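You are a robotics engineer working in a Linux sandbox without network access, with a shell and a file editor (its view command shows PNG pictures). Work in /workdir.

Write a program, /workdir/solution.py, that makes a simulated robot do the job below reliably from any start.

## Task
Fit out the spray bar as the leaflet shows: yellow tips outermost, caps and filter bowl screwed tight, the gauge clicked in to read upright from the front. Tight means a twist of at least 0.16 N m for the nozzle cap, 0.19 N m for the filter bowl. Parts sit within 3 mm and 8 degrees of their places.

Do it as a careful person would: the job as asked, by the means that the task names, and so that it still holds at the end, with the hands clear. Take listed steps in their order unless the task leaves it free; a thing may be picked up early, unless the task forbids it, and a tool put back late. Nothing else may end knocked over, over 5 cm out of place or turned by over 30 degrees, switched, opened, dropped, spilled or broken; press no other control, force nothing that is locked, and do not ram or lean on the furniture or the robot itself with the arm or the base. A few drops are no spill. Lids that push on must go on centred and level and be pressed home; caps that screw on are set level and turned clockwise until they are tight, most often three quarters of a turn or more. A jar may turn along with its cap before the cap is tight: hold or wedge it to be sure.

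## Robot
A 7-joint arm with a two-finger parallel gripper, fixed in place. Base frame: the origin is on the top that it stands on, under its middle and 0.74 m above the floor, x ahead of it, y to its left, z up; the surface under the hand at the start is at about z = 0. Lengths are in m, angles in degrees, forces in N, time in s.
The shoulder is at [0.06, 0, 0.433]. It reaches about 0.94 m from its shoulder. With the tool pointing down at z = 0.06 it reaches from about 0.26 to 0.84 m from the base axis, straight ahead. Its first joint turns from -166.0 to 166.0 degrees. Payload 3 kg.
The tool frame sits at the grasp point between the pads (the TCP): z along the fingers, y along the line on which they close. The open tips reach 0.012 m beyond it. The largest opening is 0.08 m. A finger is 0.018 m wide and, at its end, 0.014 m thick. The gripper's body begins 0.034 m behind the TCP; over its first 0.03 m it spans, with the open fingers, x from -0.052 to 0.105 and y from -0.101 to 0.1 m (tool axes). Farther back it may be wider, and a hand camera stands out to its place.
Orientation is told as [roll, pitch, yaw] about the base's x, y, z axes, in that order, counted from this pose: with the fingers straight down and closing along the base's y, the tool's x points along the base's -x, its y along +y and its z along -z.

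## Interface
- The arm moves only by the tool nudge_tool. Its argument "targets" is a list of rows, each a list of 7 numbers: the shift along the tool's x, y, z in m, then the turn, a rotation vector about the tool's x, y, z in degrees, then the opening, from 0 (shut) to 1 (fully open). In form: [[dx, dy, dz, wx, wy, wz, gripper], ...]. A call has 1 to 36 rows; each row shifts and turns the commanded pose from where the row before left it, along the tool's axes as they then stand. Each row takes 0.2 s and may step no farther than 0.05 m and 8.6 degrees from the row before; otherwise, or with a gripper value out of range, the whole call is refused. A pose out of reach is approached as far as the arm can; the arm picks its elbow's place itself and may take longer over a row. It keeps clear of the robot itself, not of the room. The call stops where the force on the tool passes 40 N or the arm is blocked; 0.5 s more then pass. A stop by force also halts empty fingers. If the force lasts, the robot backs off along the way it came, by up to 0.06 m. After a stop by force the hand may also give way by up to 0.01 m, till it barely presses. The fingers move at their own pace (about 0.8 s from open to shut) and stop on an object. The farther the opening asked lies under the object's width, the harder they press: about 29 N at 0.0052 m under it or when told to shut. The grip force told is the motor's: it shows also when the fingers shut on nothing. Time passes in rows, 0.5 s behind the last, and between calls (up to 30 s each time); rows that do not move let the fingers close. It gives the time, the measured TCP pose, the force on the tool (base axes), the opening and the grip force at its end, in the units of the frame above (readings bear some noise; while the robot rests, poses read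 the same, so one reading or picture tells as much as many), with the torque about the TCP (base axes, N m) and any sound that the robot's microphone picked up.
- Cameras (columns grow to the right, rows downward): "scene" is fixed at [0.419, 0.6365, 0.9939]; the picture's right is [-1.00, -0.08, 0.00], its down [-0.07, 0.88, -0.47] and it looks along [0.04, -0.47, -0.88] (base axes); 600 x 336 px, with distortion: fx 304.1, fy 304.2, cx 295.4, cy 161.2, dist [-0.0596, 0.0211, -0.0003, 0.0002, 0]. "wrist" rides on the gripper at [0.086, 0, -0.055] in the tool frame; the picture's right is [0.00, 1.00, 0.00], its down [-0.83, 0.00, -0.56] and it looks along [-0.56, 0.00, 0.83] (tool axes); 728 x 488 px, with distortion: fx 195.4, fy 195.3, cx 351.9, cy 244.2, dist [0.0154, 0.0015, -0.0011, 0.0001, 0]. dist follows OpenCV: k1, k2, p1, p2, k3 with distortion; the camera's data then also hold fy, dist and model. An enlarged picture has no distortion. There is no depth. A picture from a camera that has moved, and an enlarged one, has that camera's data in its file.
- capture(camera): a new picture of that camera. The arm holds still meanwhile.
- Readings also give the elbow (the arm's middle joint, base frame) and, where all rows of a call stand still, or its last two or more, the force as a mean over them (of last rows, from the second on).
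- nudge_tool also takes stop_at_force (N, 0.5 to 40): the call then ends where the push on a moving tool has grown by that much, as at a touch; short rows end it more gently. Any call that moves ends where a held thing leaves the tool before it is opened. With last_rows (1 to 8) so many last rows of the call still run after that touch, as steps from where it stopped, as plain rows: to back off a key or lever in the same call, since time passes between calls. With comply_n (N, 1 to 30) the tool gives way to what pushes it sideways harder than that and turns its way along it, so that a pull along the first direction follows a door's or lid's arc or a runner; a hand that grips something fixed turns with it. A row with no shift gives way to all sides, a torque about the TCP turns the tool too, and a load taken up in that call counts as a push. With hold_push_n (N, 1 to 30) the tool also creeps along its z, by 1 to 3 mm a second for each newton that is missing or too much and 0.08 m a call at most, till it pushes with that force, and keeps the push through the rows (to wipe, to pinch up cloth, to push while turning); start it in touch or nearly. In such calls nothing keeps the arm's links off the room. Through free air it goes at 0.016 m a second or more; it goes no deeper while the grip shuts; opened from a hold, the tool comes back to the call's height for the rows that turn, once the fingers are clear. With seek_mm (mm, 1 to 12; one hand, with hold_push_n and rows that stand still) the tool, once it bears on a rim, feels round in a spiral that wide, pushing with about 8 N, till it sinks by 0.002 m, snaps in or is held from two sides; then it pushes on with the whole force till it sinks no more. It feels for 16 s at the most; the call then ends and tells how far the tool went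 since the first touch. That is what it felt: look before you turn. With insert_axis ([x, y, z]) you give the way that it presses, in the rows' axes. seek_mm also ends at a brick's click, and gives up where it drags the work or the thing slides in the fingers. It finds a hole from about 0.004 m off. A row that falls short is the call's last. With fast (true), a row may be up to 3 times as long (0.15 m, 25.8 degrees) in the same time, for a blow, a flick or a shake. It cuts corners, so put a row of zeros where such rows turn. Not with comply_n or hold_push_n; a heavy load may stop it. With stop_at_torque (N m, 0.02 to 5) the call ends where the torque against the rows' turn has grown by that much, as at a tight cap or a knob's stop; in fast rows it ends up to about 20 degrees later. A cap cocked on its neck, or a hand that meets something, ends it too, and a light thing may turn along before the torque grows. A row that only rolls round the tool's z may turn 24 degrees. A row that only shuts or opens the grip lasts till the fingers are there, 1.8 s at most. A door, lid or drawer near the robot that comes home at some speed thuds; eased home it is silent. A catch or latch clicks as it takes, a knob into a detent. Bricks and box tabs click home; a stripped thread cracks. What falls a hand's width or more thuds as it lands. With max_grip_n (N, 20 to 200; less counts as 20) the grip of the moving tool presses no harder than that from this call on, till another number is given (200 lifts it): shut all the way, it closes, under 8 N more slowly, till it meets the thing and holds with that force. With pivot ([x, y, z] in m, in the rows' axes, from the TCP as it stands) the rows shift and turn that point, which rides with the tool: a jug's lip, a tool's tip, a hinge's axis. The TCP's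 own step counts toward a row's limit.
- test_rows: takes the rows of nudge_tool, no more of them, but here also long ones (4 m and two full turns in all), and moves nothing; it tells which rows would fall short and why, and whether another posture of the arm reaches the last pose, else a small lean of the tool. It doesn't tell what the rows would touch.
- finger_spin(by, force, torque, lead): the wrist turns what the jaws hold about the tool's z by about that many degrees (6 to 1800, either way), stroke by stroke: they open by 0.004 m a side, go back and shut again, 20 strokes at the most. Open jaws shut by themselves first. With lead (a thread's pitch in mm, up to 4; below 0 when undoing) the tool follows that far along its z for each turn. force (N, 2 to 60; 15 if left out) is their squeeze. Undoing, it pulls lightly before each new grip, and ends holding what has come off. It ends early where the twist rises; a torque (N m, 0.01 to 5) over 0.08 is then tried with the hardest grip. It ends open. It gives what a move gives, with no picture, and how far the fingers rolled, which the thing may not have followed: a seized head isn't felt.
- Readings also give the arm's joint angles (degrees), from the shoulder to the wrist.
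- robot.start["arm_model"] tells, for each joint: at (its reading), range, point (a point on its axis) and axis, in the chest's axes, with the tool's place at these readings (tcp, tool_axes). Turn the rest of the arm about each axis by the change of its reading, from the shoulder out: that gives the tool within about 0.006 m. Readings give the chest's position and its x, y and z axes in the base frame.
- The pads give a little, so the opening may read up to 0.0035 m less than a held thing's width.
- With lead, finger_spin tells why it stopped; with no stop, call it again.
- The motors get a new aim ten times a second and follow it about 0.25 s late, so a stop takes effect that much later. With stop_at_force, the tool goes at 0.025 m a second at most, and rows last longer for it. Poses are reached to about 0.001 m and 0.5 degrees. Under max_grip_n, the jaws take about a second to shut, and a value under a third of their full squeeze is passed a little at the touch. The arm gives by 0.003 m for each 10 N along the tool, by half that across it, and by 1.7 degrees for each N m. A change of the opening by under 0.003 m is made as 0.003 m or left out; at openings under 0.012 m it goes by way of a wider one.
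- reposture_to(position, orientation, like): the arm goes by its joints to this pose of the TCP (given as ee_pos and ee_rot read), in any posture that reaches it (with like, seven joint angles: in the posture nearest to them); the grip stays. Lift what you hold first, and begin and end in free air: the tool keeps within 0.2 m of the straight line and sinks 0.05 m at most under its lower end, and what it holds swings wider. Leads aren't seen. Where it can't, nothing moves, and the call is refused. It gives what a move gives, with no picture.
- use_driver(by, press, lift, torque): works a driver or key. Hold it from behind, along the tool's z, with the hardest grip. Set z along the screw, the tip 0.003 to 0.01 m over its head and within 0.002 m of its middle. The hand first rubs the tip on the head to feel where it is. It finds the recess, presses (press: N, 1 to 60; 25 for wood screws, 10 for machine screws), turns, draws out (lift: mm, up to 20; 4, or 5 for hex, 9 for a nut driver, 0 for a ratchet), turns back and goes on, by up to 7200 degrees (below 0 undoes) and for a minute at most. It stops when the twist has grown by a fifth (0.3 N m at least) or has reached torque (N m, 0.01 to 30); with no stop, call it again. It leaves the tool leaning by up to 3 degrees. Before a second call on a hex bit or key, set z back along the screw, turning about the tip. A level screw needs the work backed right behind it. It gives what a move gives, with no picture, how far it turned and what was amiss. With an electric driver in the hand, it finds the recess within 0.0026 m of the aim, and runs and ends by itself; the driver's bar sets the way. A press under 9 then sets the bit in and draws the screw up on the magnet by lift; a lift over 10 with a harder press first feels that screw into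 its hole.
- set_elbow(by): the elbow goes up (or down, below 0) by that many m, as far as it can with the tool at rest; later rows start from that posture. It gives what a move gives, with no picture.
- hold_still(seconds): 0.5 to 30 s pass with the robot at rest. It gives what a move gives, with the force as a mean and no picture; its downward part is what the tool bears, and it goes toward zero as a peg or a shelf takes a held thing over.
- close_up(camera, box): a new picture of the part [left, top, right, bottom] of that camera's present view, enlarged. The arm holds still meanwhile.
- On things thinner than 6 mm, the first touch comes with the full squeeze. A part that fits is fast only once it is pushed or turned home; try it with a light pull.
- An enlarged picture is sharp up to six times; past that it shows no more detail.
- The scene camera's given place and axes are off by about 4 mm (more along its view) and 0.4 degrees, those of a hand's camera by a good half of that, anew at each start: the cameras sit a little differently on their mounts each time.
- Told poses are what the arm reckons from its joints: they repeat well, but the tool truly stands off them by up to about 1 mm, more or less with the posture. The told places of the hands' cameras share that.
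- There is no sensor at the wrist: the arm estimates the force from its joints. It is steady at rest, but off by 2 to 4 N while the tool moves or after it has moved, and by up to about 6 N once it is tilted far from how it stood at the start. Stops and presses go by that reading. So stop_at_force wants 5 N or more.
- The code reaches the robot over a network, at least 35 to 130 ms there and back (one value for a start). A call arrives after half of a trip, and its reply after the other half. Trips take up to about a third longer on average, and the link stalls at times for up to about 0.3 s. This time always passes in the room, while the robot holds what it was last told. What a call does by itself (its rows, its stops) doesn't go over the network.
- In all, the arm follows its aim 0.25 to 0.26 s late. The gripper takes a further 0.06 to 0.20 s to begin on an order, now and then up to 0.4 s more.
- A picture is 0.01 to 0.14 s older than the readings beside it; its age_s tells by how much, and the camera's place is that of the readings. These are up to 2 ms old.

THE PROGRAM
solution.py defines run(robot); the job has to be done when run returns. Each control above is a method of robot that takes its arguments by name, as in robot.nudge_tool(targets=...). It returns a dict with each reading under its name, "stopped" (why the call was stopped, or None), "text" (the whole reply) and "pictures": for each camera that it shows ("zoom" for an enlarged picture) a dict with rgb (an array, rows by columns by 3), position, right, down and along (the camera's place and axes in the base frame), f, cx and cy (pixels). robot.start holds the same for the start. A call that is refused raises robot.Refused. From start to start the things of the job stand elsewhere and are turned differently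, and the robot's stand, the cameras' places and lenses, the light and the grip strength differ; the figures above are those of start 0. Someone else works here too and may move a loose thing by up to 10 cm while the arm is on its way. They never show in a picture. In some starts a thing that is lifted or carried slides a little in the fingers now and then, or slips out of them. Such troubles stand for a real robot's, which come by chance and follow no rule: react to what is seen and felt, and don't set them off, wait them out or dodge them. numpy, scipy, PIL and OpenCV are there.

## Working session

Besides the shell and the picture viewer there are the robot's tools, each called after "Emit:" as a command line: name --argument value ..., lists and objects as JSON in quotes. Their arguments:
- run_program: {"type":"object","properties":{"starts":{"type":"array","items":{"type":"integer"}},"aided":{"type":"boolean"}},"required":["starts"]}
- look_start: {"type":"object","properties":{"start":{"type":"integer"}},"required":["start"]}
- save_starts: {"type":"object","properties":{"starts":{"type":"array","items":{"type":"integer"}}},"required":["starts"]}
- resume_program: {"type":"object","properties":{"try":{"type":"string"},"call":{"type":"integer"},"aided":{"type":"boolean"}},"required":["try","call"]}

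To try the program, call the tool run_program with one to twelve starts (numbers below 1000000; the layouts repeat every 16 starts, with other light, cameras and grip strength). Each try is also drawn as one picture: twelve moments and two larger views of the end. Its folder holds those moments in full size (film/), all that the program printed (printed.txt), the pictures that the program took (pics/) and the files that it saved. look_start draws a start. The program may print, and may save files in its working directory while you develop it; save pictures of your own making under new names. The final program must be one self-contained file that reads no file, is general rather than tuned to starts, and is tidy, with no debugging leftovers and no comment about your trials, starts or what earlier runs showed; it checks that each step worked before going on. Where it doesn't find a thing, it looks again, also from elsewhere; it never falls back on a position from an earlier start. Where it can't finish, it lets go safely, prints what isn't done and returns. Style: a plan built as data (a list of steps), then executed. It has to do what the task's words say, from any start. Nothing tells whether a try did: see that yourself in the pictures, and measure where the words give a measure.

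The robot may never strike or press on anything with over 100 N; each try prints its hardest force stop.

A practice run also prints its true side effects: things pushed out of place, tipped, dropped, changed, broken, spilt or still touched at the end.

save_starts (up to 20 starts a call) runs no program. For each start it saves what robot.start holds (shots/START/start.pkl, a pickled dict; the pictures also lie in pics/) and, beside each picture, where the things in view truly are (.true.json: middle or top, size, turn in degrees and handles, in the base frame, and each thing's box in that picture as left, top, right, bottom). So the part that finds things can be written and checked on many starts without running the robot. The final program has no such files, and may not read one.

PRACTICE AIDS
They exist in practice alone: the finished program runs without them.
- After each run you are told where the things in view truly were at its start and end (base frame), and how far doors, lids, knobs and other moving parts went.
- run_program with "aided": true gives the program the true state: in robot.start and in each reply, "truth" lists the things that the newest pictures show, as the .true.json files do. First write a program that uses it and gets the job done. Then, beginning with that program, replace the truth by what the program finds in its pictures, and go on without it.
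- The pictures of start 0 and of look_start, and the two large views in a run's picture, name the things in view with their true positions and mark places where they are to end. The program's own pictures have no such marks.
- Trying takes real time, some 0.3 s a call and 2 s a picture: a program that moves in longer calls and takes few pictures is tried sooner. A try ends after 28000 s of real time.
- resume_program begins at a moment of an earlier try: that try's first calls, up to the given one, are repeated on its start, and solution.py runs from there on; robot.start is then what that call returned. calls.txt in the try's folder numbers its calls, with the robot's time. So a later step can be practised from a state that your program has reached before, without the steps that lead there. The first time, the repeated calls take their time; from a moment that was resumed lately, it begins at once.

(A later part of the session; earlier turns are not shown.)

```bash
cd /workdir && cat src/b_vision.py
```

```text
# ---------------------------------------------------------------- pictures

# Mixes of log red, green and blue that make a colour stand out against the bench.
CHANNELS = {
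    'red': (1., -1., 0.),
    'yellow': (0.7, 0.3, -1.),
    'blue': (-0.7, -0.3, 1.),
    'green': (-0.8, 1., -0.2),
    'dark': (-1 / 3, -1 / 3, -1 / 3),
    'light': (1 / 3, 1 / 3, 1 / 3),
    'pale': (1.2, -1.8, 1.2),
}


class View:
    """A picture, the frame of its camera (right, down, along) and the boxes of the hand that are in its way."""

    def __init__(self, picture, camera, blockers=()):
        self.camera, self.blockers, self.channels = camera, list(blockers), {}
        self.focal = np.array([picture['f'], picture.get('fy', picture['f'])])
        self.centre = np.array([picture['cx'], picture['cy']])
        self.dist = np.array(picture.get('dist', np.zeros(5)), float)
        self.size = np.array(picture['rgb'].shape[1::-1])
        self.log = np.log(cv2.GaussianBlur(picture['rgb'].astype(np.float32), (0, 0), 0.7) + 8)

    def project(self, points):
        local = self.camera.inner(points)
        depth = np.maximum(local[..., 2], 1e-3)
        x, y = np.clip(local[..., 0] / depth, -5, 5), np.clip(local[..., 1] / depth, -5, 5)
        k1, k2, p1, p2, k3 = self.dist
        r2 = x * x + y * y
        gain = 1 + r2 * (k1 + r2 * (k2 + r2 * k3))
        bent = [x * gain + 2 * p1 * x * y + p2 * (r2 + 2 * x * x), y * gain + 2 * p2 * x * y + p1 * (r2 + 2 * y * y)]
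        return np.stack(bent, -1) * self.focal + self.centre

    def shows(self, points, margin=0.001):
        pixels = self.project(points)
        shown = ((pixels > 3) & (pixels < self.size - 4)).all(-1) & (self.camera.inner(points)[..., 2] > 0.01)
        for box in self.blockers:
            shown &= ~box.hides(self.camera.origin, points, margin)
        return shown

    def pixels_per_metre(self, point):
        return self.focal[0] / self.camera.inner(point)[2]

    def channel(self, name):
        if name not in self.channels:
            self.channels[name] = self.log @ np.float32(CHANNELS[name])
        return self.channels[name]

    def point_at(self, pixel, height):
        """The point of that height which a pixel shows."""
        lens = np.array([[self.focal[0], 0, self.centre[0]], [0, self.focal[1], self.centre[1]], [0, 0, 1]])
        way = self.camera.axes @ np.r_[cv2.undistortPoints(np.array([[pixel]], float), lens, self.dist).ravel(), 1]
        return self.camera.origin + way * (height - self.camera.origin[2]) / min(way[2], -0.05)

    def cover(self, solids, above=-0.005):
        """The pixels that the solids cover, as far as they stand above a height."""
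        mask = np.zeros(self.size[::-1], np.uint8)
        for solid in solids:
            points = solid.skin(0.02)
            points = points[(self.camera.inner(points)[:, 2] > 0.015) & (points[:, 2] > above)]
            if len(points) > 2:
                cv2.fillConvexPoly(mask, cv2.convexHull(np.round(self.project(points)).astype(np.int32)), 1)
        return mask > 0


def sample(image, pixels):
    return ndimage.map_coordinates(image, [pixels[..., 1], pixels[..., 0]], order=1, mode='nearest')


def find_edges(view, image, points, tangents, outward, reach):
    """For points of a contour: the steepest outward fall of the image nearby, as pixels, normals and strengths."""
    pixels = view.project(points)
    normals = unit(view.project(points + 1e-5 * tangents) - pixels)[:, ::-1] * (1, -1)
    normals *= np.sign(((view.project(points + 1e-5 * outward) - pixels) * normals).sum(1))[:, None]
    steps = np.arange(-reach - 1.5, reach + 1.6, 0.5)
    profile = sample(image, pixels[:, None] + steps[:, None] * normals[:, None])
    fall = profile[:, :-4] + profile[:, 1:-3] - profile[:, 3:-1] - profile[:, 4:]
    steps = steps[2:-2]
    best = (fall * (1 - 0.3 * (steps / reach) ** 2))[:, 1:-1].argmax(1) + 1
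    before, peak, after = (fall[np.arange(len(best)), best + k] for k in (-1, 0, 1))
    offset = steps[best] + 0.5 * np.clip(0.5 * (before - after) / np.minimum(before - 2 * peak + after, -1e-6), -1, 1)
    return pixels + offset[:, None] * normals, normals, peak / 2


def solve(residuals, count):
    """One Gauss-Newton step from zero."""
    now = residuals(np.zeros(count))
    slopes = np.stack([(residuals(step) - now) / 1e-3 for step in np.eye(count) * 1e-3], 1)
    return -np.linalg.lstsq(slopes, now, rcond=None)[0]


class Shape:
    """A solid of revolution. Its outline is a list of (radius, height, coloured) in mm, where coloured
    tells whether the stretch that ends there stands out in the channel. Where the flanks mirror
    their surroundings, the rims alone make the contour."""

    def __init__(self, channel, outline, contrast=0.12, flanks=True):
        table = np.array(outline, float)
        self.channel, self.contrast, self.flanks = channel, contrast, flanks
        self.r, self.z, self.coloured = table[:, 0] * MM, table[:, 1] * MM, table[1:, 2] > 0
        self.radius, self.height = self.r.max(), self.z.max()

    def looks_coloured(self, eye, points):
        """Whether the rays from the eye through the points first meet a coloured stretch (all in own axes)."""
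        way = points - eye
        nearest, coloured = np.full(len(points), np.inf), np.zeros(len(points), bool)
        with np.errstate(all='ignore'):
            for r0, z0, r1, z1, flag in zip(self.r, self.z, self.r[1:], self.z[1:], self.coloured):
                if z0 == z1:
                    t = (z0 - eye[2]) / way[:, 2]
                    r = np.linalg.norm(eye[:2] + t[:, None] * way[:, :2], axis=1)
                    hits = [(t, (r - r0) * (r - r1) <= 0)]
                else:
                    slope = (r1 - r0) / (z1 - z0)
                    start, gain = r0 + slope * (eye[2] - z0), slope * way[:, 2]
                    a = (way[:, :2] ** 2).sum(1) - gain ** 2
                    b = way[:, :2] @ eye[:2] - start * gain
                    root = np.sqrt(b * b - a * (eye[:2] @ eye[:2] - start ** 2))
                    hits = [(t, (eye[2] + t * way[:, 2] - z0) * (eye[2] + t * way[:, 2] - z1) <= 0)
                            for t in ((-b - root) / a, (-b + root) / a)]
                for t, valid in hits:
                    first = valid & (t > 0) & (t < nearest)
                    nearest[first], coloured[first] = t[first], flag
        return coloured

    def contour(self, pose, view):
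        """The visible border of the coloured area: points, tangents and outward directions."""
        across = unit(np.cross(pose.axis, view.camera.origin - pose.foot + 1e-7))
        frame = Frame(pose.foot, np.stack([np.cross(across, pose.axis), across, pose.axis], 1))
        eye = frame.inner(view.camera.origin)
        pitch = (self.radius + self.height) / 50
        points, tangents = [], []
        for r, z in zip(self.r, self.z):
            angles = np.linspace(0, 2 * np.pi, int(2 * np.pi * r / pitch), endpoint=False)
            points.append(np.stack([r * np.cos(angles), r * np.sin(angles), z + 0 * angles], 1))
            tangents.append(np.stack([-np.sin(angles), np.cos(angles), 0 * angles], 1))
        for r0, z0, r1, z1 in zip(self.r, self.z, self.r[1:], self.z[1:]):
            cosine = 2 if z0 == z1 else (r0 + (r1 - r0) / (z1 - z0) * (eye[2] - z0)) / max(eye[0], 1e-9)
            if self.flanks and abs(cosine) < 1:
                shares = np.arange(0.5, abs(z1 - z0) / pitch)[:, None] * pitch / abs(z1 - z0)
                for side in (-1, 1):
                    radial = np.array([cosine, side * np.sqrt(1 - cosine ** 2), 0])
                    a, b = radial * r0 + UP * z0, radial * r1 + UP * z1
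                    points.append(a + (b - a) * shares)
                    tangents.append(unit(b - a) + 0 * shares)
        points, tangents = np.vstack(points), np.vstack(tangents)
        aside = unit(np.cross(tangents, points - eye))
        left, right = (self.looks_coloured(eye, points + side * 3e-5 * aside) for side in (-1, 1))
        keep = (left != right) & view.shows(frame.outer(points))
        outward = np.where(left[:, None], aside, -aside)
        return frame.outer(points[keep]), tangents[keep] @ frame.axes.T, outward[keep] @ frame.axes.T

    def search(self, pose, view, span, plane=np.eye(3)[:2]):
        """The best of a grid of shifts of the pose in a plane, and how well its contour lies on edges."""
        points, _, outward = (array[::2] for array in self.contour(pose, view))
        if len(points) < 8:
            return pose, 0.
        image, score = view.channel(self.channel), 0.
        while span > 0.0003:
            pitch = span / 6
            shifts = lattice(*[np.arange(-6, 7) * pitch] * 2) @ plane
            aside = outward * max(0.8 * pitch, 1.2 / view.pixels_per_metre(pose.foot))
            inside, outside = (sample(image, view.project(points + shifts[:, None] + side * aside)) for side in (-1, 1))
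            scores = np.clip((inside - outside) / (3 * self.contrast), -1, 1).mean(1)
            score, shift = scores.max(), shifts[scores.argmax()]
            pose, points, span = Pose(pose.foot + shift, pose.axis), points + shift, span / 4
        return pose, score

    def likeness(self, pose, view):
        """The share of the contour that has the colour inside it and not outside."""
        points, _, outward = self.contour(pose, view)
        if len(points) < 12:
            return 0.
        image, aside = view.channel(self.channel), outward * max(0.8 * MM, 1.5 / view.pixels_per_metre(pose.foot))
        inside, outside = (sample(image, view.project(points + side * aside)) for side in (-1, 1))
        return float(np.mean(inside - outside > 1.5 * self.contrast))

    def sight(self, pose, view, reach):
        """Points of the contour, each with the pixel where its edge shows, the edge's normal and its strength."""
        points, tangents, outward = self.contour(pose, view)
        return points, *find_edges(view, view.channel(self.channel), points, tangents, outward, reach)

    def fit(self, pose, view, shift_doubt, turn_doubt=(0, 0, 0), axes=np.eye(3), expected=None):
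        """Fits the contour to the edges of a view. The doubts (m and degrees, in the given axes) tell how far
        it may stray from the expected pose. Gives the pose and the share of the contour that lies on edges."""
        expected = expected or pose
        doubts = np.r_[shift_doubt, np.radians(turn_doubt), 0.4] + 1e-9
        swell, quality = 0., 0.
        for reach in (9, 6, 4, 3, 2.5, 2.5):
            points, edges, normals, strength = self.sight(pose, view, reach)
            if len(points) < 12:
                return pose, 0.
            hub, pixels = pose.at(self.height / 2), view.project(points)
            strayed = np.r_[(hub - expected.at(self.height / 2)) @ axes, np.cross(expected.axis, pose.axis) @ axes, swell]
            error = ((edges - pixels) * normals).sum(1) - swell
            moves = [axis + 0 * points for axis in axes.T] + [np.cross(axis, points - hub) for axis in axes.T]
            slopes = np.stack([((view.project(points + 1e-6 * move) - pixels) * normals).sum(1) / 1e-6
                               for move in moves] + [np.ones(len(points))], 1)
            sharp = np.clip(strength / self.contrast - 0.5, 0, 1)
            weight = np.sqrt(sharp / (1 + (3 * error / reach) ** 2) * 50 / len(points))
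            step = doubts * np.linalg.lstsq(np.vstack([np.eye(7), slopes * doubts * weight[:, None]]),
                                            np.r_[-strayed / doubts, error * weight], rcond=None)[0]
            axis = turn(np.degrees(axes @ step[3:6])) @ pose.axis
            pose = Pose(hub + axes @ step[:3] - axis * self.height / 2, axis)
            swell, quality = swell + step[6], float(np.mean((np.abs(error) < 1.8) & (strength > self.contrast)))
        return pose, quality

    def locate(self, pose, view, span, turn_doubt=(0, 0, 0)):
        """The pose within a span of the given one that fits a view, and the likeness there."""
        pose, _ = self.fit(self.search(pose, view, span)[0], view, (0.003, 0.003, 0.0015), turn_doubt)
        return pose, self.likeness(pose, view)


def disc(radius):
    return Shape('dark', [(0, 0, 0), (radius, 0, 1)])


class Dial(Shape):
    """The gauge. Its case is a mirror, so it is known by the hub, the needle and the ticks on its top."""
    HUB = disc(2.25)
    TICK_ANGLES, TICK_RADII = -13. * np.arange(21), np.where(np.arange(21) % 5, 20., 19.35) * MM

    def on_face(self, pose, radii, angles):
        across = unit(np.cross(pose.axis, [0.48, 0.64, 0.6]))
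        angles = np.radians(angles)[..., None]
        directions = across * np.cos(angles) + np.cross(pose.axis, across) * np.sin(angles)
        return pose.at(self.height) + np.asarray(radii)[..., None] * directions

    def ticks(self, pose, view):
        """The angle of the scale's zero, and where each tick shows and how clearly."""
        spokes = self.on_face(pose, np.linspace(0.006, 0.015, 12), np.arange(360.)[:, None])
        zero = ndimage.gaussian_filter1d(sample(view.channel('red'), view.project(spokes)).mean(1), 3, mode='wrap').argmax()
        radii, sides = np.arange(17, 23.1, 0.15)[:, None] * MM, np.linspace(-6, 6, 33)
        dark = sample(view.channel('dark'), view.project(self.on_face(pose, radii, zero + self.TICK_ANGLES[:, None, None] + sides)))
        dark -= np.median(dark, 2, keepdims=True)
        strength = dark.max((1, 2))
        weight = np.maximum(dark - 0.4 * strength[:, None, None], 1e-9)
        radius, side = ((weight * value).sum((1, 2)) / weight.sum((1, 2)) for value in (radii, sides))
        points = self.on_face(pose, radius, zero + self.TICK_ANGLES + side)
        return zero + np.median(side), points, strength * ((weight > 1e-6).mean((1, 2)) < 0.2)

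    def needle(self, pose, view):
        return self.on_face(pose, 1., self.ticks(pose, view)[0]) - pose.at(self.height)

    def sight(self, pose, view, reach):
        zero, found, strength = self.ticks(pose, view)
        points = self.on_face(pose, self.TICK_RADII, zero + self.TICK_ANGLES)
        shown = np.repeat(np.flatnonzero(view.shows(points)), 4)
        normals = np.resize([[1., 0.], [0., 1.], [-1., 0.], [0., -1.]], (len(shown), 2))
        return points[shown], view.project(found[shown]), normals, strength[shown]

    def likeness(self, pose, view):
        points, pixels, _, strength = self.sight(pose, view, 0)
        near = np.linalg.norm(view.project(points) - pixels, axis=1) < 0.8 * MM * view.pixels_per_metre(pose.foot)
        return float(np.mean(near & (strength > self.contrast))) if len(points) > 24 else 0.

    def search(self, pose, view, span, plane=np.eye(3)[:2]):
        hub, score = self.HUB.search(Pose(pose.at(self.height), pose.axis), view, span, plane)
        pose = Pose(hub.at(-self.height), pose.axis)
        return pose, (score + self.likeness(pose, view)) / 2


def pad_edges():
    """Edges of the black pads of the open hand, in the tool frame: points, tangents and outward directions."""
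    shares = np.linspace(0, 1, 14)[:, None]
    rows = []
    for side in (-1, 1):
        for a, b, outward in (((-9, 41, -5.35), (-9, 46, -5.35), (0, 0, -1)),
                              ((9, 42.5, 9.4), (9, 47.5, 9.4), (0, 0, 1)),
                              ((9, 49.3, -4), (9, 49.3, 7), (0, 1, 0))):
            a, b, outward = (np.array(vector) * (1, side, 1) for vector in (a, b, outward))
            rows.append(np.stack([(a + (b - a) * shares) * MM, unit(b - a) + 0 * shares, outward + 0 * shares]))
    return np.concatenate(rows, 1)


def fit_mount(pictures, told):
    """The camera's true frame in the tool frame, from pictures of the open fingers, and the share of edges found."""
    points, tangents, outward = pad_edges()
    views = [View(picture, told) for picture in pictures]
    images = [view.channel('dark') for view in views]
    doubts = np.array([2 * MM] * 3 + [0.15] * 3)

    def place(change):
        for view in views:
            view.camera = Frame(told.origin + change[:3] * doubts[:3], turn(change[3:] * doubts[3:]) @ told.axes)

    def contrast(change):
        place(change)
        return sum(np.clip(sample(image, view.project(points - outward * 0.6 * MM))
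                           - sample(image, view.project(points + outward * 0.6 * MM)), -0.5, 0.5).sum()
                   for view, image in zip(views, images))

    shifts = lattice(np.arange(-3.6, 3.7, 0.4), np.arange(-3.6, 3.7, 0.4), np.arange(-7, 7.1, 1)) @ told.axes.T
    change = max((np.r_[shift, 0, 0, 0] for shift in shifts), key=contrast)
    for reach in (6, 4, 3, 2.5, 2.5):
        place(change)
        found = [find_edges(view, image, points, tangents, outward, reach) for view, image in zip(views, images)]

        def errors(step):
            place(change + step)
            return np.concatenate([((view.project(points) - edges) * normals).sum(1)
                                   for view, (edges, normals, _) in zip(views, found)])

        sharp = np.concatenate([strength for _, _, strength in found]) > 0.15
        weight = sharp * np.sqrt(1 / (1 + (4 * errors(0) / reach) ** 2) / len(views))
        change = change + solve(lambda step: np.r_[errors(step) * weight, change + step], 6)
    quality = np.mean(sharp & (np.abs(errors(0)) < 1))
    return views[0].camera, quality


def tint_of(view):
    """Red against green and green against blue, which shadows leave alone."""
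    return view.log[..., :2] - view.log[..., 1:]


def bench_tint(views):
    """The tint of the bench's green top: the commonest one among the greenish pixels."""
    tints = np.vstack([tint_of(view)[::4, ::4].reshape(-1, 2) for view in views])
    greenness = tints[:, 1] - tints[:, 0]
    return np.median(tints[greenness > np.percentile(greenness, 90) - 0.1], 0)


def sort_pixels(view, bench):
    """Masks of the colours that matter, given the bench's tint."""
    tint, light = tint_of(view) - np.float32(bench), view.channel('light')
    masks = {'bench': np.linalg.norm(tint, axis=-1) < 0.14}
    for name, direction, strength in (('red', -9, 0.65), ('yellow', 63, 0.45), ('green', 147, 0.33), ('blue', -125, 0.45),
                                      ('neutral', -45, 0.13)):
        along, across = tint @ level(direction)[:2], tint @ level(direction + 90)[:2]
        masks[name] = (along > strength) & (np.abs(across) < 0.5 * along + 0.05)
    small = [cv2.resize(np.float32(image), None, fx=0.125, fy=0.125, interpolation=cv2.INTER_AREA)
             for image in (masks['bench'] * light, masks['bench'])]
    lit, share = (cv2.GaussianBlur(image, (0, 0), 3) + 1e-3 * image.mean() + 1e-9 for image in small)
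    light = light - cv2.resize(lit / share, light.shape[::-1])
    masks['black'] = (light < -0.45) & (np.linalg.norm(tint, axis=-1) < 0.45) & ((light < -0.9) | ~masks['bench'])
    masks['pale'] = masks['neutral'] & ~masks['red'] & (light > -0.1)
    masks['grey'] = masks['neutral'] & (light < 0)
    masks['other'] = ~masks['bench']
    return masks
```

```bash
cd /workdir && cat src/c_bench.py
```

```text
# ---------------------------------------------------------------- the parts and the bar

@dataclass(eq=False)
class Kind:
    """A kind of part. Heights are in m from its foot; entry and seat are heights of its foot above the bench."""
    name: str
    count: int
    shape: Shape            # as seen loose or in the hand
    colour: str             # the mask that shows it
    mark: float             # the height of what that mask shows
    width: float            # where it is gripped
    grip: float             # the height for the middle of the pads
    lowest: float           # the pads stay above this height
    entry: float            # where it begins to overlap what it goes onto
    seat: float             # where it belongs
    guide: tuple            # the shape of what it goes onto, and the height of that
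    fitted: Shape = None    # as seen on the bar, if that differs
    tilts: tuple = (0,)     # how far its axis rises when it lies on its side
    squeeze: float = 0.     # the opening that holds it
    torque: float = 0.      # the twist to screw it on with
    push: float = 7.        # the force to seat it with
    slack: float = 0.       # how far it may tilt when it is let go on the bench
    play: float = 0.0006    # how far it may seem to shift in the fingers without having slid

    def __post_init__(self):
        self.fitted = self.fitted or self.shape


STRAINER_HEAD = [(10.5, 24, 1), (10.5, 32, 1), (5.2, 32, 1), (5.2, 41, 1), (3.9, 43, 1), (0, 43, 1)]
TIP_OUTLINE = [(0, 0, 0), (10.5, 0, 1), (10.5, 3.1, 1), (9.7, 4, 1), (7.8, 4, 1), (7.8, 17.6, 1), (4.9, 22, 1), (2.5, 22, 1),
               (0, 22, 0)]
SEAL_OUTLINE = [(0, 0, 0), (9.9, 0, 1), (10.5, 0.6, 1), (10.5, 3.4, 1), (9.9, 4, 1)]
ELEMENT_HEAD = [(13, 42, 0), (13, 54.5, 1), (11.6, 56, 1), (0, 56, 1)]
PORT_BORE, NECK_BORE, COUPLER_BORE = (disc(7.05), 0.0735), (disc(13.6), 0.0590), (disc(5.3), 0.0650)
BARE_STRAINER = Shape('red', [(0, 24, 0), *STRAINER_HEAD])
SEALED_STRAINER = Shape('red', [(0, 24, 0), *STRAINER_HEAD[:2], (10.5, 35.4, 0), (9.9, 36, 0), (5.2, 36, 0), *STRAINER_HEAD[3:]])
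COVERED_STRAINER = Shape('red', [(0, 24, 0), *STRAINER_HEAD[:2], (10.5, 40, 0), (0, 40, 0)])
STANDING_ELEMENT = Shape('green', [(0, 20, 0), (13, 20, 0), *ELEMENT_HEAD], 0.08)

STRAINER = Kind('strainer', 4, Shape('red', [(0, 0, 0), (5.5, 0, 1), (6.5, 1.5, 1), (6.5, 6.2, 1), (6.5, 20, 0), (6.5, 24, 1),
                                             *STRAINER_HEAD]),
                'red', mark=0.031, width=0.021, grip=0.0335, lowest=0.025, entry=0.074, seat=0.050, guide=PORT_BORE,
                fitted=BARE_STRAINER, tilts=(10,))
SEAL = Kind('seal', 4, Shape('dark', [*SEAL_OUTLINE, (0, 4, 1)], 0.25),
            'black', mark=0.003, width=0.021, grip=0.005, lowest=-0.002, entry=0.093, seat=0.082, guide=(BARE_STRAINER, 0.050),
            fitted=Shape('dark', [*SEAL_OUTLINE, (5.2, 4, 1), (5.2, 9, 0), (3.9, 11, 0), (0, 11, 0)]), tilts=(), squeeze=0.0195)
YELLOW_TIP, BLUE_TIP = (
    Kind(f'{colour} tip', 2, Shape(colour, TIP_OUTLINE, flanks=False), colour, mark=0.010, width=0.0156, grip=0.014,
         lowest=0.0054, entry=0.093, seat=0.086, guide=(SEALED_STRAINER, 0.050), tilts=(-10,), slack=22)
    for colour in ('yellow', 'blue'))
CAP = Kind('cap', 4, Shape('dark', [(0, 0, 0), (16.4, 0, 1), (17.05, 2, 1), (17.05, 24.3, 1), (16.6, 25, 1), (16.6, 27, 1),
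                                    (15.8, 28, 1), (0, 28, 1)]),
           'black', mark=0.020, width=0.034, grip=0.017, lowest=0.005, entry=0.108, seat=0.0655, guide=(COVERED_STRAINER, 0.050),
           torque=0.28, slack=22, play=0.001)
ELEMENT = Kind('filter element', 1, Shape('green', [(0, 0, 0), (11.6, 0, 1), (13, 1.5, 1), (13, 14, 1), *ELEMENT_HEAD], 0.08),
               'green', mark=0.050, width=0.026, grip=0.046, lowest=0.036, entry=0.060, seat=0.044, guide=NECK_BORE,
               fitted=STANDING_ELEMENT)
BOWL = Kind('filter bowl', 1, Shape('pale', [(0, 0, 0), (23.4, 0, 1), (23.4, 17.2, 1), (21.3, 17.2, 1), (21.2, 55.6, 1),
                                             (17.2, 60, 1), (13.9, 61, 1), (0, 61, 1)], 0.06),
            'pale', mark=0.025, width=0.0425, grip=0.040, lowest=0.025, entry=0.100, seat=0.0515, guide=(STANDING_ELEMENT, 0.044),
            tilts=(-3,), torque=0.32, slack=10, play=0.0016)
GAUGE = Kind('gauge', 1, Dial('dark', [(0, 0, 0), (5, 0, 0), (5, 26, 0), (25, 26, 0), (25, 48, 0), (0, 48, 0)]),
             'pale', mark=0.048, width=0.050, grip=0.039, lowest=0.028, entry=0.066, seat=0.048, guide=COUPLER_BORE,
             tilts=(), push=26.)
KINDS = (STRAINER, SEAL, YELLOW_TIP, BLUE_TIP, CAP, ELEMENT, GAUGE, BOWL)

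# The bar's frame: from the filter neck along the bar, and away from its label. Sockets: place, radius, top, bore.
SOCKETS = {'neck': (0., 0.018, 0.060, NECK_BORE), 'coupler': (0.337, 0.011, 0.066, COUPLER_BORE),
           **{f'port {k + 1}': (0.0745 + 0.065 * k, 0.015, 0.074, PORT_BORE) for k in range(4)}}
PEG_HEIGHT, GAUGE_STAND_HEIGHT = 0.015, 0.007


def patch(xs, ys, height=0.):
    return lattice(xs, ys, [height])


def rim(length, width):
    """Points round a rectangle on the bench."""
    return np.vstack([patch(np.linspace(-0.45, 0.45, 12) * length, [-width / 2, width / 2]),
                      patch([-length / 2, length / 2], np.linspace(-0.4, 0.4, 5) * width)])


# What the fixed things look like from above: points of one height each, their mask, and how much they count.
BAR_LOOK = [(patch(np.linspace(-0.015, 0.32, 14), [-0.01, 0.01], 0.045), 'grey', 1.),
            (rim(0.416, 0.072) + (0.164, 0, 0), 'other', 1.),
            (rim(0.448, 0.104) + (0.164, 0, 0), 'bench', 1.),
            (patch([0.33, 0.337, 0.344], [-0.007, 0, 0.007], 0.06), 'yellow', 0.5)]
TRAY_LOOK = [(rim(0.19, 0.093), 'pale', 1.), (rim(0.218, 0.121), 'bench', 1.)]
LEAFLET_LOOK = [(patch(np.linspace(-0.205, 0.205, 24), [0.005, 0.03]), 'other', 1.),
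                (patch(np.linspace(-0.2, 0.2, 24), [-0.005, -0.02]), 'bench', 1.),
                (patch([-0.23, -0.215, 0.215, 0.23], [0.005, 0.015]), 'bench', 0.3)]


class Overview:
    """The masks of several views, laid out on level planes."""
    CELL, CORNER, CELLS = 0.004, np.array([-0.6, -1.1]), np.array([450, 550])

    def __init__(self, views, tint):
        self.views, self.masks, self.planes = views, [sort_pixels(view, tint) for view in views], {}
        self.places = lattice(*map(np.arange, self.CELLS)) * self.CELL + self.CORNER

    def plane(self, colour, height):
        """Bench is what any view shows as bench; another colour has to show in all views."""
        if (colour, height) not in self.planes:
            points = np.c_[self.places, np.full(len(self.places), height)]
            seen, shown = np.zeros((2, len(points)))
            for view, masks in zip(self.views, self.masks):
                pixels = view.project(points)
                free = ~view.cover([box.grown(0.002) for box in view.blockers + ROBOT_BODY[:2]])
                visible = ndimage.map_coordinates(free, pixels.T[::-1], order=0) & (view.camera.inner(points)[:, 2] > 0.05)
                seen += visible
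                shown += visible * sample(np.float32(masks[colour]), pixels)
            plane = np.minimum(shown, 1) if colour == 'bench' else shown / np.maximum(seen, 1)
            self.planes[colour, height] = np.float32(plane).reshape(self.CELLS)
        return self.planes[colour, height]

    def scores(self, look, places, heading):
        total = 0.
        for points, colour, weight in look:
            cells = (places[:, None] + (points @ turn(UP * heading).T)[:, :2] - self.CORNER) / self.CELL
            total += weight * cv2.remap(self.plane(colour, points[0, 2]), np.float32(cells[..., ::-1]), None,
                                        cv2.INTER_LINEAR).mean(1)
        return total / sum(weight for _, _, weight in look)

    def match(self, look, places, headings):
        """The frame on the bench where a look fits best, and how well."""
        for _ in range(2):
            scores = np.array([self.scores(look, places, heading) for heading in headings])
            row, column = np.unravel_index(scores.argmax(), scores.shape)
            place, heading = places[column], headings[row]
            places, headings = place + lattice(*[np.arange(-12, 13, 2) * MM] * 2), heading + np.arange(-3, 3.1, 0.5)
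        return Frame.on_bench(*place, heading), scores.max()

    def where(self, colour, height, stride=2):
        """The places that show a colour."""
        shown = self.plane(colour, height)[::stride, ::stride] > 0.6
        return self.places.reshape(*self.CELLS, 2)[::stride, ::stride][shown]

    def bench_top(self):
        """The bench's top as a flat box."""
        green = cv2.morphologyEx(np.uint8(self.plane('bench', 0.) > 0.6), cv2.MORPH_OPEN, np.ones((5, 5)))
        labels, _ = ndimage.label(cv2.dilate(green, np.ones((7, 7))))
        largest = (labels == np.bincount(labels[labels > 0]).argmax()) & (green > 0)
        middle, size, heading = cv2.minAreaRect(np.float32(self.places[largest.ravel()]))
        return Box(Frame.on_bench(*middle, heading), np.r_[size, 0] / -2 - UP * 0.1, np.r_[size, 0] / 2)


# ---------------------------------------------------------------- what stands where

@dataclass(eq=False)
class Thing:
    kind: Kind
    pose: Pose
    socket: str = None

    @property
    def solid(self):
        return Cylinder(self.pose, self.kind.shape.radius, self.kind.shape.height)

    @property
    def shape(self):
        return self.kind.fitted if self.socket else self.kind.shape


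class Bench:
    """The fixed things, the loose parts and the parts on the bar."""

    def __init__(self, views):
        self.tint = bench_tint(views)
        overview = Overview(views, self.tint)
        self.top = overview.bench_top()
        places = overview.where('grey', 0.045)
        places = places[self.holds(places)]
        if not len(places):
            raise Trouble('the spray bar was not found')
        self.bar, bar_score = overview.match(BAR_LOOK, places, np.arange(0, 360, 3))
        heading = bearing(self.bar.axes[:, 0])
        around = self.bar.outer(patch(np.arange(-0.45, 0.65, 0.008), np.arange(-0.3, 0.3, 0.008)))[:, :2]
        tray, tray_score = overview.match(TRAY_LOOK, around, heading + np.arange(-90, 90, 6))
        behind = self.bar.outer(patch(np.arange(-0.3, 0.6, 0.008), np.arange(0.06, 0.33, 0.008)))[:, :2]
        leaflet, leaflet_score = overview.match(LEAFLET_LOOK, behind, heading + np.arange(-30, 31, 3))
        if min(bar_score, tray_score, leaflet_score) < 0.7:
            raise Trouble('the spray bar, the tray or the leaflet was not found')
        self.tray = Box(tray, (-0.102, -0.053, 0), (0.102, 0.053, 0.005))
        self.leaflet = [Box(leaflet @ Frame(np.zeros(3), turn([-30, 0, 0])), (-0.215, -0.003, 0), (0.215, 0.045, 0.31)),
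                        Box(leaflet, (-0.215, 0.07, 0), (0.215, 0.2, 0.12))]
        self.loose, self.fitted, self.stands = [], [], []

    def holds(self, places, margin=0.):
        """Which places lie on the bench's top."""
        return (np.abs(self.top.frame.inner(np.c_[places, 0 * places[:, 0]]))[:, :2] < self.top.high[:2] - margin).all(1)

    def socket(self, name, height=0.):
        return Pose(self.bar.outer([SOCKETS[name][0], 0, height]), UP)

    def bar_solids(self):
        return [Box(self.bar, (-0.051, -0.043, 0), (0.379, 0.043, 0.005)),
                Box(self.bar, (-0.05, -0.022, 0), (0.357, 0.021, 0.046))] + \
               [Cylinder(self.socket(name), radius, top) for name, (_, radius, top, _) in SOCKETS.items()]

    def walls(self):
        """Walls are taken to stand at every edge of the bench but the robot's."""
        robot = self.top.frame.inner(np.zeros(3))
        sides = sorted(np.vstack([np.eye(3)[:2], -np.eye(3)[:2]]), key=lambda side: np.abs(side) @ self.top.high - side @ robot)
        return [Box(self.top.frame.shifted(self.top.frame.axes @ side * (np.abs(side) @ self.top.high + 2)), [-2] * 3, [2] * 3)
                for side in sides[1:]]

    def obstacles(self, but=None):
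        """Everything that stands on or round the bench, but what shares the axis of a given pose."""
        solids = [*self.bar_solids(), *self.stands, *(thing.solid for thing in self.loose + self.fitted)]
        if but is not None:
            solids = [solid for solid in solids
                      if isinstance(solid, Box) or np.linalg.norm((solid.pose.foot - but.foot)[:2]) > 0.005]
        return [*solids, *self.leaflet, self.tray, *self.walls(), *ROBOT_BODY]

    def screens(self, eye, point, radius, but=None):
        """What may stand in the way of a look at a ball round a point."""
        return [solid for solid in self.obstacles(but) if solid.hides(eye, point[None], radius)]

    def align_bar(self, sightings):
        """Lays the bar's frame through the sockets that were seen, given as (name, place)."""
        along = np.array([SOCKETS[name][0] for name, _ in sightings])
        if len(along) < 3 or np.ptp(along) < 0.12:
            raise Trouble('the sockets of the spray bar were not found')
        places = np.array([place[:2] for _, place in sightings])
        heading = bearing((along - along.mean()) @ places)
        self.bar = Frame.on_bench(*np.median(places - along[:, None] * level(heading)[:2], 0), heading)

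    def resting_poses(self, kind, point):
        """The ways a part may rest with its mark over a point: first upright, then upside down and on its side."""
        shape, floor = kind.shape, 0.
        if kind is SEAL and self.tray.distance(point * (1, 1, 0)) < 0.003:
            floor = PEG_HEIGHT
        elif kind is GAUGE:
            floor = GAUGE_STAND_HEIGHT
        axes = [UP] + [-UP] * bool(kind.tilts)
        axes += [level(heading) * np.cos(np.radians(tilt)) + UP * np.sin(np.radians(tilt))
                 for tilt in kind.tilts for heading in range(0, 360, 15)]
        poses = []
        for axis in axes:
            sink = (shape.z * axis[2] - shape.r * np.hypot(*axis[:2])).min()
            poses.append(Pose(np.r_[(point - axis * kind.mark)[:2], floor - sink], axis))
        return poses

    def identify(self, kind, view, pixel, span):
        """The best pose of a part whose mark lies at a pixel, and its quality."""
        shape, found = kind.shape, []
        for pose in self.resting_poses(kind, view.point_at(pixel, kind.mark + PEG_HEIGHT * (kind is SEAL))):
            mark = pose.at(kind.mark)
            pose, score = shape.search(Pose(pose.foot + view.point_at(pixel, mark[2]) - mark, pose.axis), view, span)
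            found.append((score, pose))
            if len(found) == 1:
                best = shape.fit(pose, view, (0.004, 0.004, 0.002))
                if best[1] > 0.85:
                    return best
        for _, pose in sorted(found[1:], key=lambda entry: -entry[0])[:3]:
            pose, quality = shape.fit(pose, view, (0.004, 0.004, 0.001), (3, 3, 10) if pose.is_lying else (0, 0, 0))
            if quality > best[1] + 0.08:
                best = pose, quality - 0.08
        return best

    def missing(self, kind):
        return kind.count - sum(thing.kind is kind for thing in self.loose + self.fitted)

    def notice(self, view, zoom):
        """Brings the list of loose parts up to date with a whole picture; zoom gives enlarged views of it."""
        masks = sort_pixels(view, self.tint)
        screens = view.cover([box.grown(0.003) for box in (*view.blockers, *ROBOT_BODY[:2], *self.leaflet)])
        bar = self.bar_solids()
        for kind in KINDS:
            neutral = kind.colour in ('black', 'pale')
            hidden = screens | view.cover(bar[:1] * neutral + [bar[1].grown(0.002)] + bar[2:], -0.005 if neutral else kind.mark)
            hidden |= view.cover([self.tray.grown(0.008)] * (kind.colour == 'pale'))
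            mask = ndimage.binary_fill_holes(masks[kind.colour]) & ~hidden
            doubtful = [thing for thing in self.loose if thing.kind is kind and self.looks_amiss(thing, view, hidden)]
            self.loose = [thing for thing in self.loose if thing not in doubtful]
            self.find_new(kind, view, zoom, mask)
            for thing in doubtful:
                spot = view.cover([thing.solid])
                if self.missing(kind) and self.is_vacant(thing.pose.at(kind.mark)) and (spot & mask).sum() > 0.1 * spot.sum():
                    self.loose.append(thing)

    def looks_amiss(self, thing, view, hidden):
        """Whether a part's place is in plain view, but the part doesn't show there."""
        shape, spot = thing.shape, view.cover([thing.solid])
        others = view.cover([other.solid for other in self.loose + self.fitted if other is not thing])
        if not view.shows(thing.solid.skin(1)).all() or (spot & (hidden | others)).sum() > 0.2 * spot.sum() \
                or np.linalg.norm(thing.pose.foot - view.camera.origin) > 0.4:
            return False
        return shape.likeness(shape.search(thing.pose, view, 0.006)[0], view) < 0.55

    def is_vacant(self, point):
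        return all(np.linalg.norm(point - thing.pose.at(thing.kind.mark)) > 0.014 for thing in self.loose)

    def find_new(self, kind, view, zoom, mask):
        """Looks closely at the blobs of a mask that no known part accounts for."""
        size = min(kind.shape.radius, 0.015)
        for _ in range(12):
            if not self.missing(kind):
                return
            known = [Cylinder(Pose(thing.pose.at(-0.004), thing.pose.axis), thing.kind.shape.radius + 0.004, thing.kind.shape.height + 0.008)
                     for thing in self.loose + self.fitted if thing.kind.colour == kind.colour or kind.colour in ('black', 'pale')]
            mask = mask & ~view.cover(known + self.stands)
            depth = ndimage.gaussian_filter(ndimage.distance_transform_edt(mask), 1)
            peaks = np.argwhere((depth == ndimage.maximum_filter(depth, 7)) & (depth > 0.9))[:, ::-1]
            points = np.array([view.point_at(peak, kind.mark) for peak in peaks]).reshape(-1, 3)
            sizes = (depth[peaks[:, 1], peaks[:, 0]] + 0.7) / np.array([view.pixels_per_metre(point) for point in points])
            likely = np.flatnonzero(self.holds(points[:, :2], 0.008) & (sizes > 0.45 * size) & (sizes < 2.2 * kind.shape.radius))
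            if not len(likely):
                return
            index = likely[sizes[likely].argmax()]
            close = zoom(points[index], 0.06 + 1.5 * kind.shape.height)
            close.blockers += self.screens(close.camera.origin, points[index], kind.shape.height)
            pose, quality = self.identify(kind, close, close.project(points[index]), 0.014)
            if quality > 0.55 and self.is_vacant(pose.at(kind.mark)):
                self.loose.append(Thing(kind, pose))
                if kind is GAUGE and not self.stands:
                    self.stands.append(Cylinder(Pose(pose.foot * (1, 1, 0), UP), 0.034, 0.005))
                    self.stands.append(Cylinder(Pose(pose.foot * (1, 1, 0), UP), 0.011, 0.028))
            spot = view.cover([Cylinder(Pose(points[index] - UP * size, UP), 1.3 * size, 2 * size)])
            mask = mask & ~spot
```

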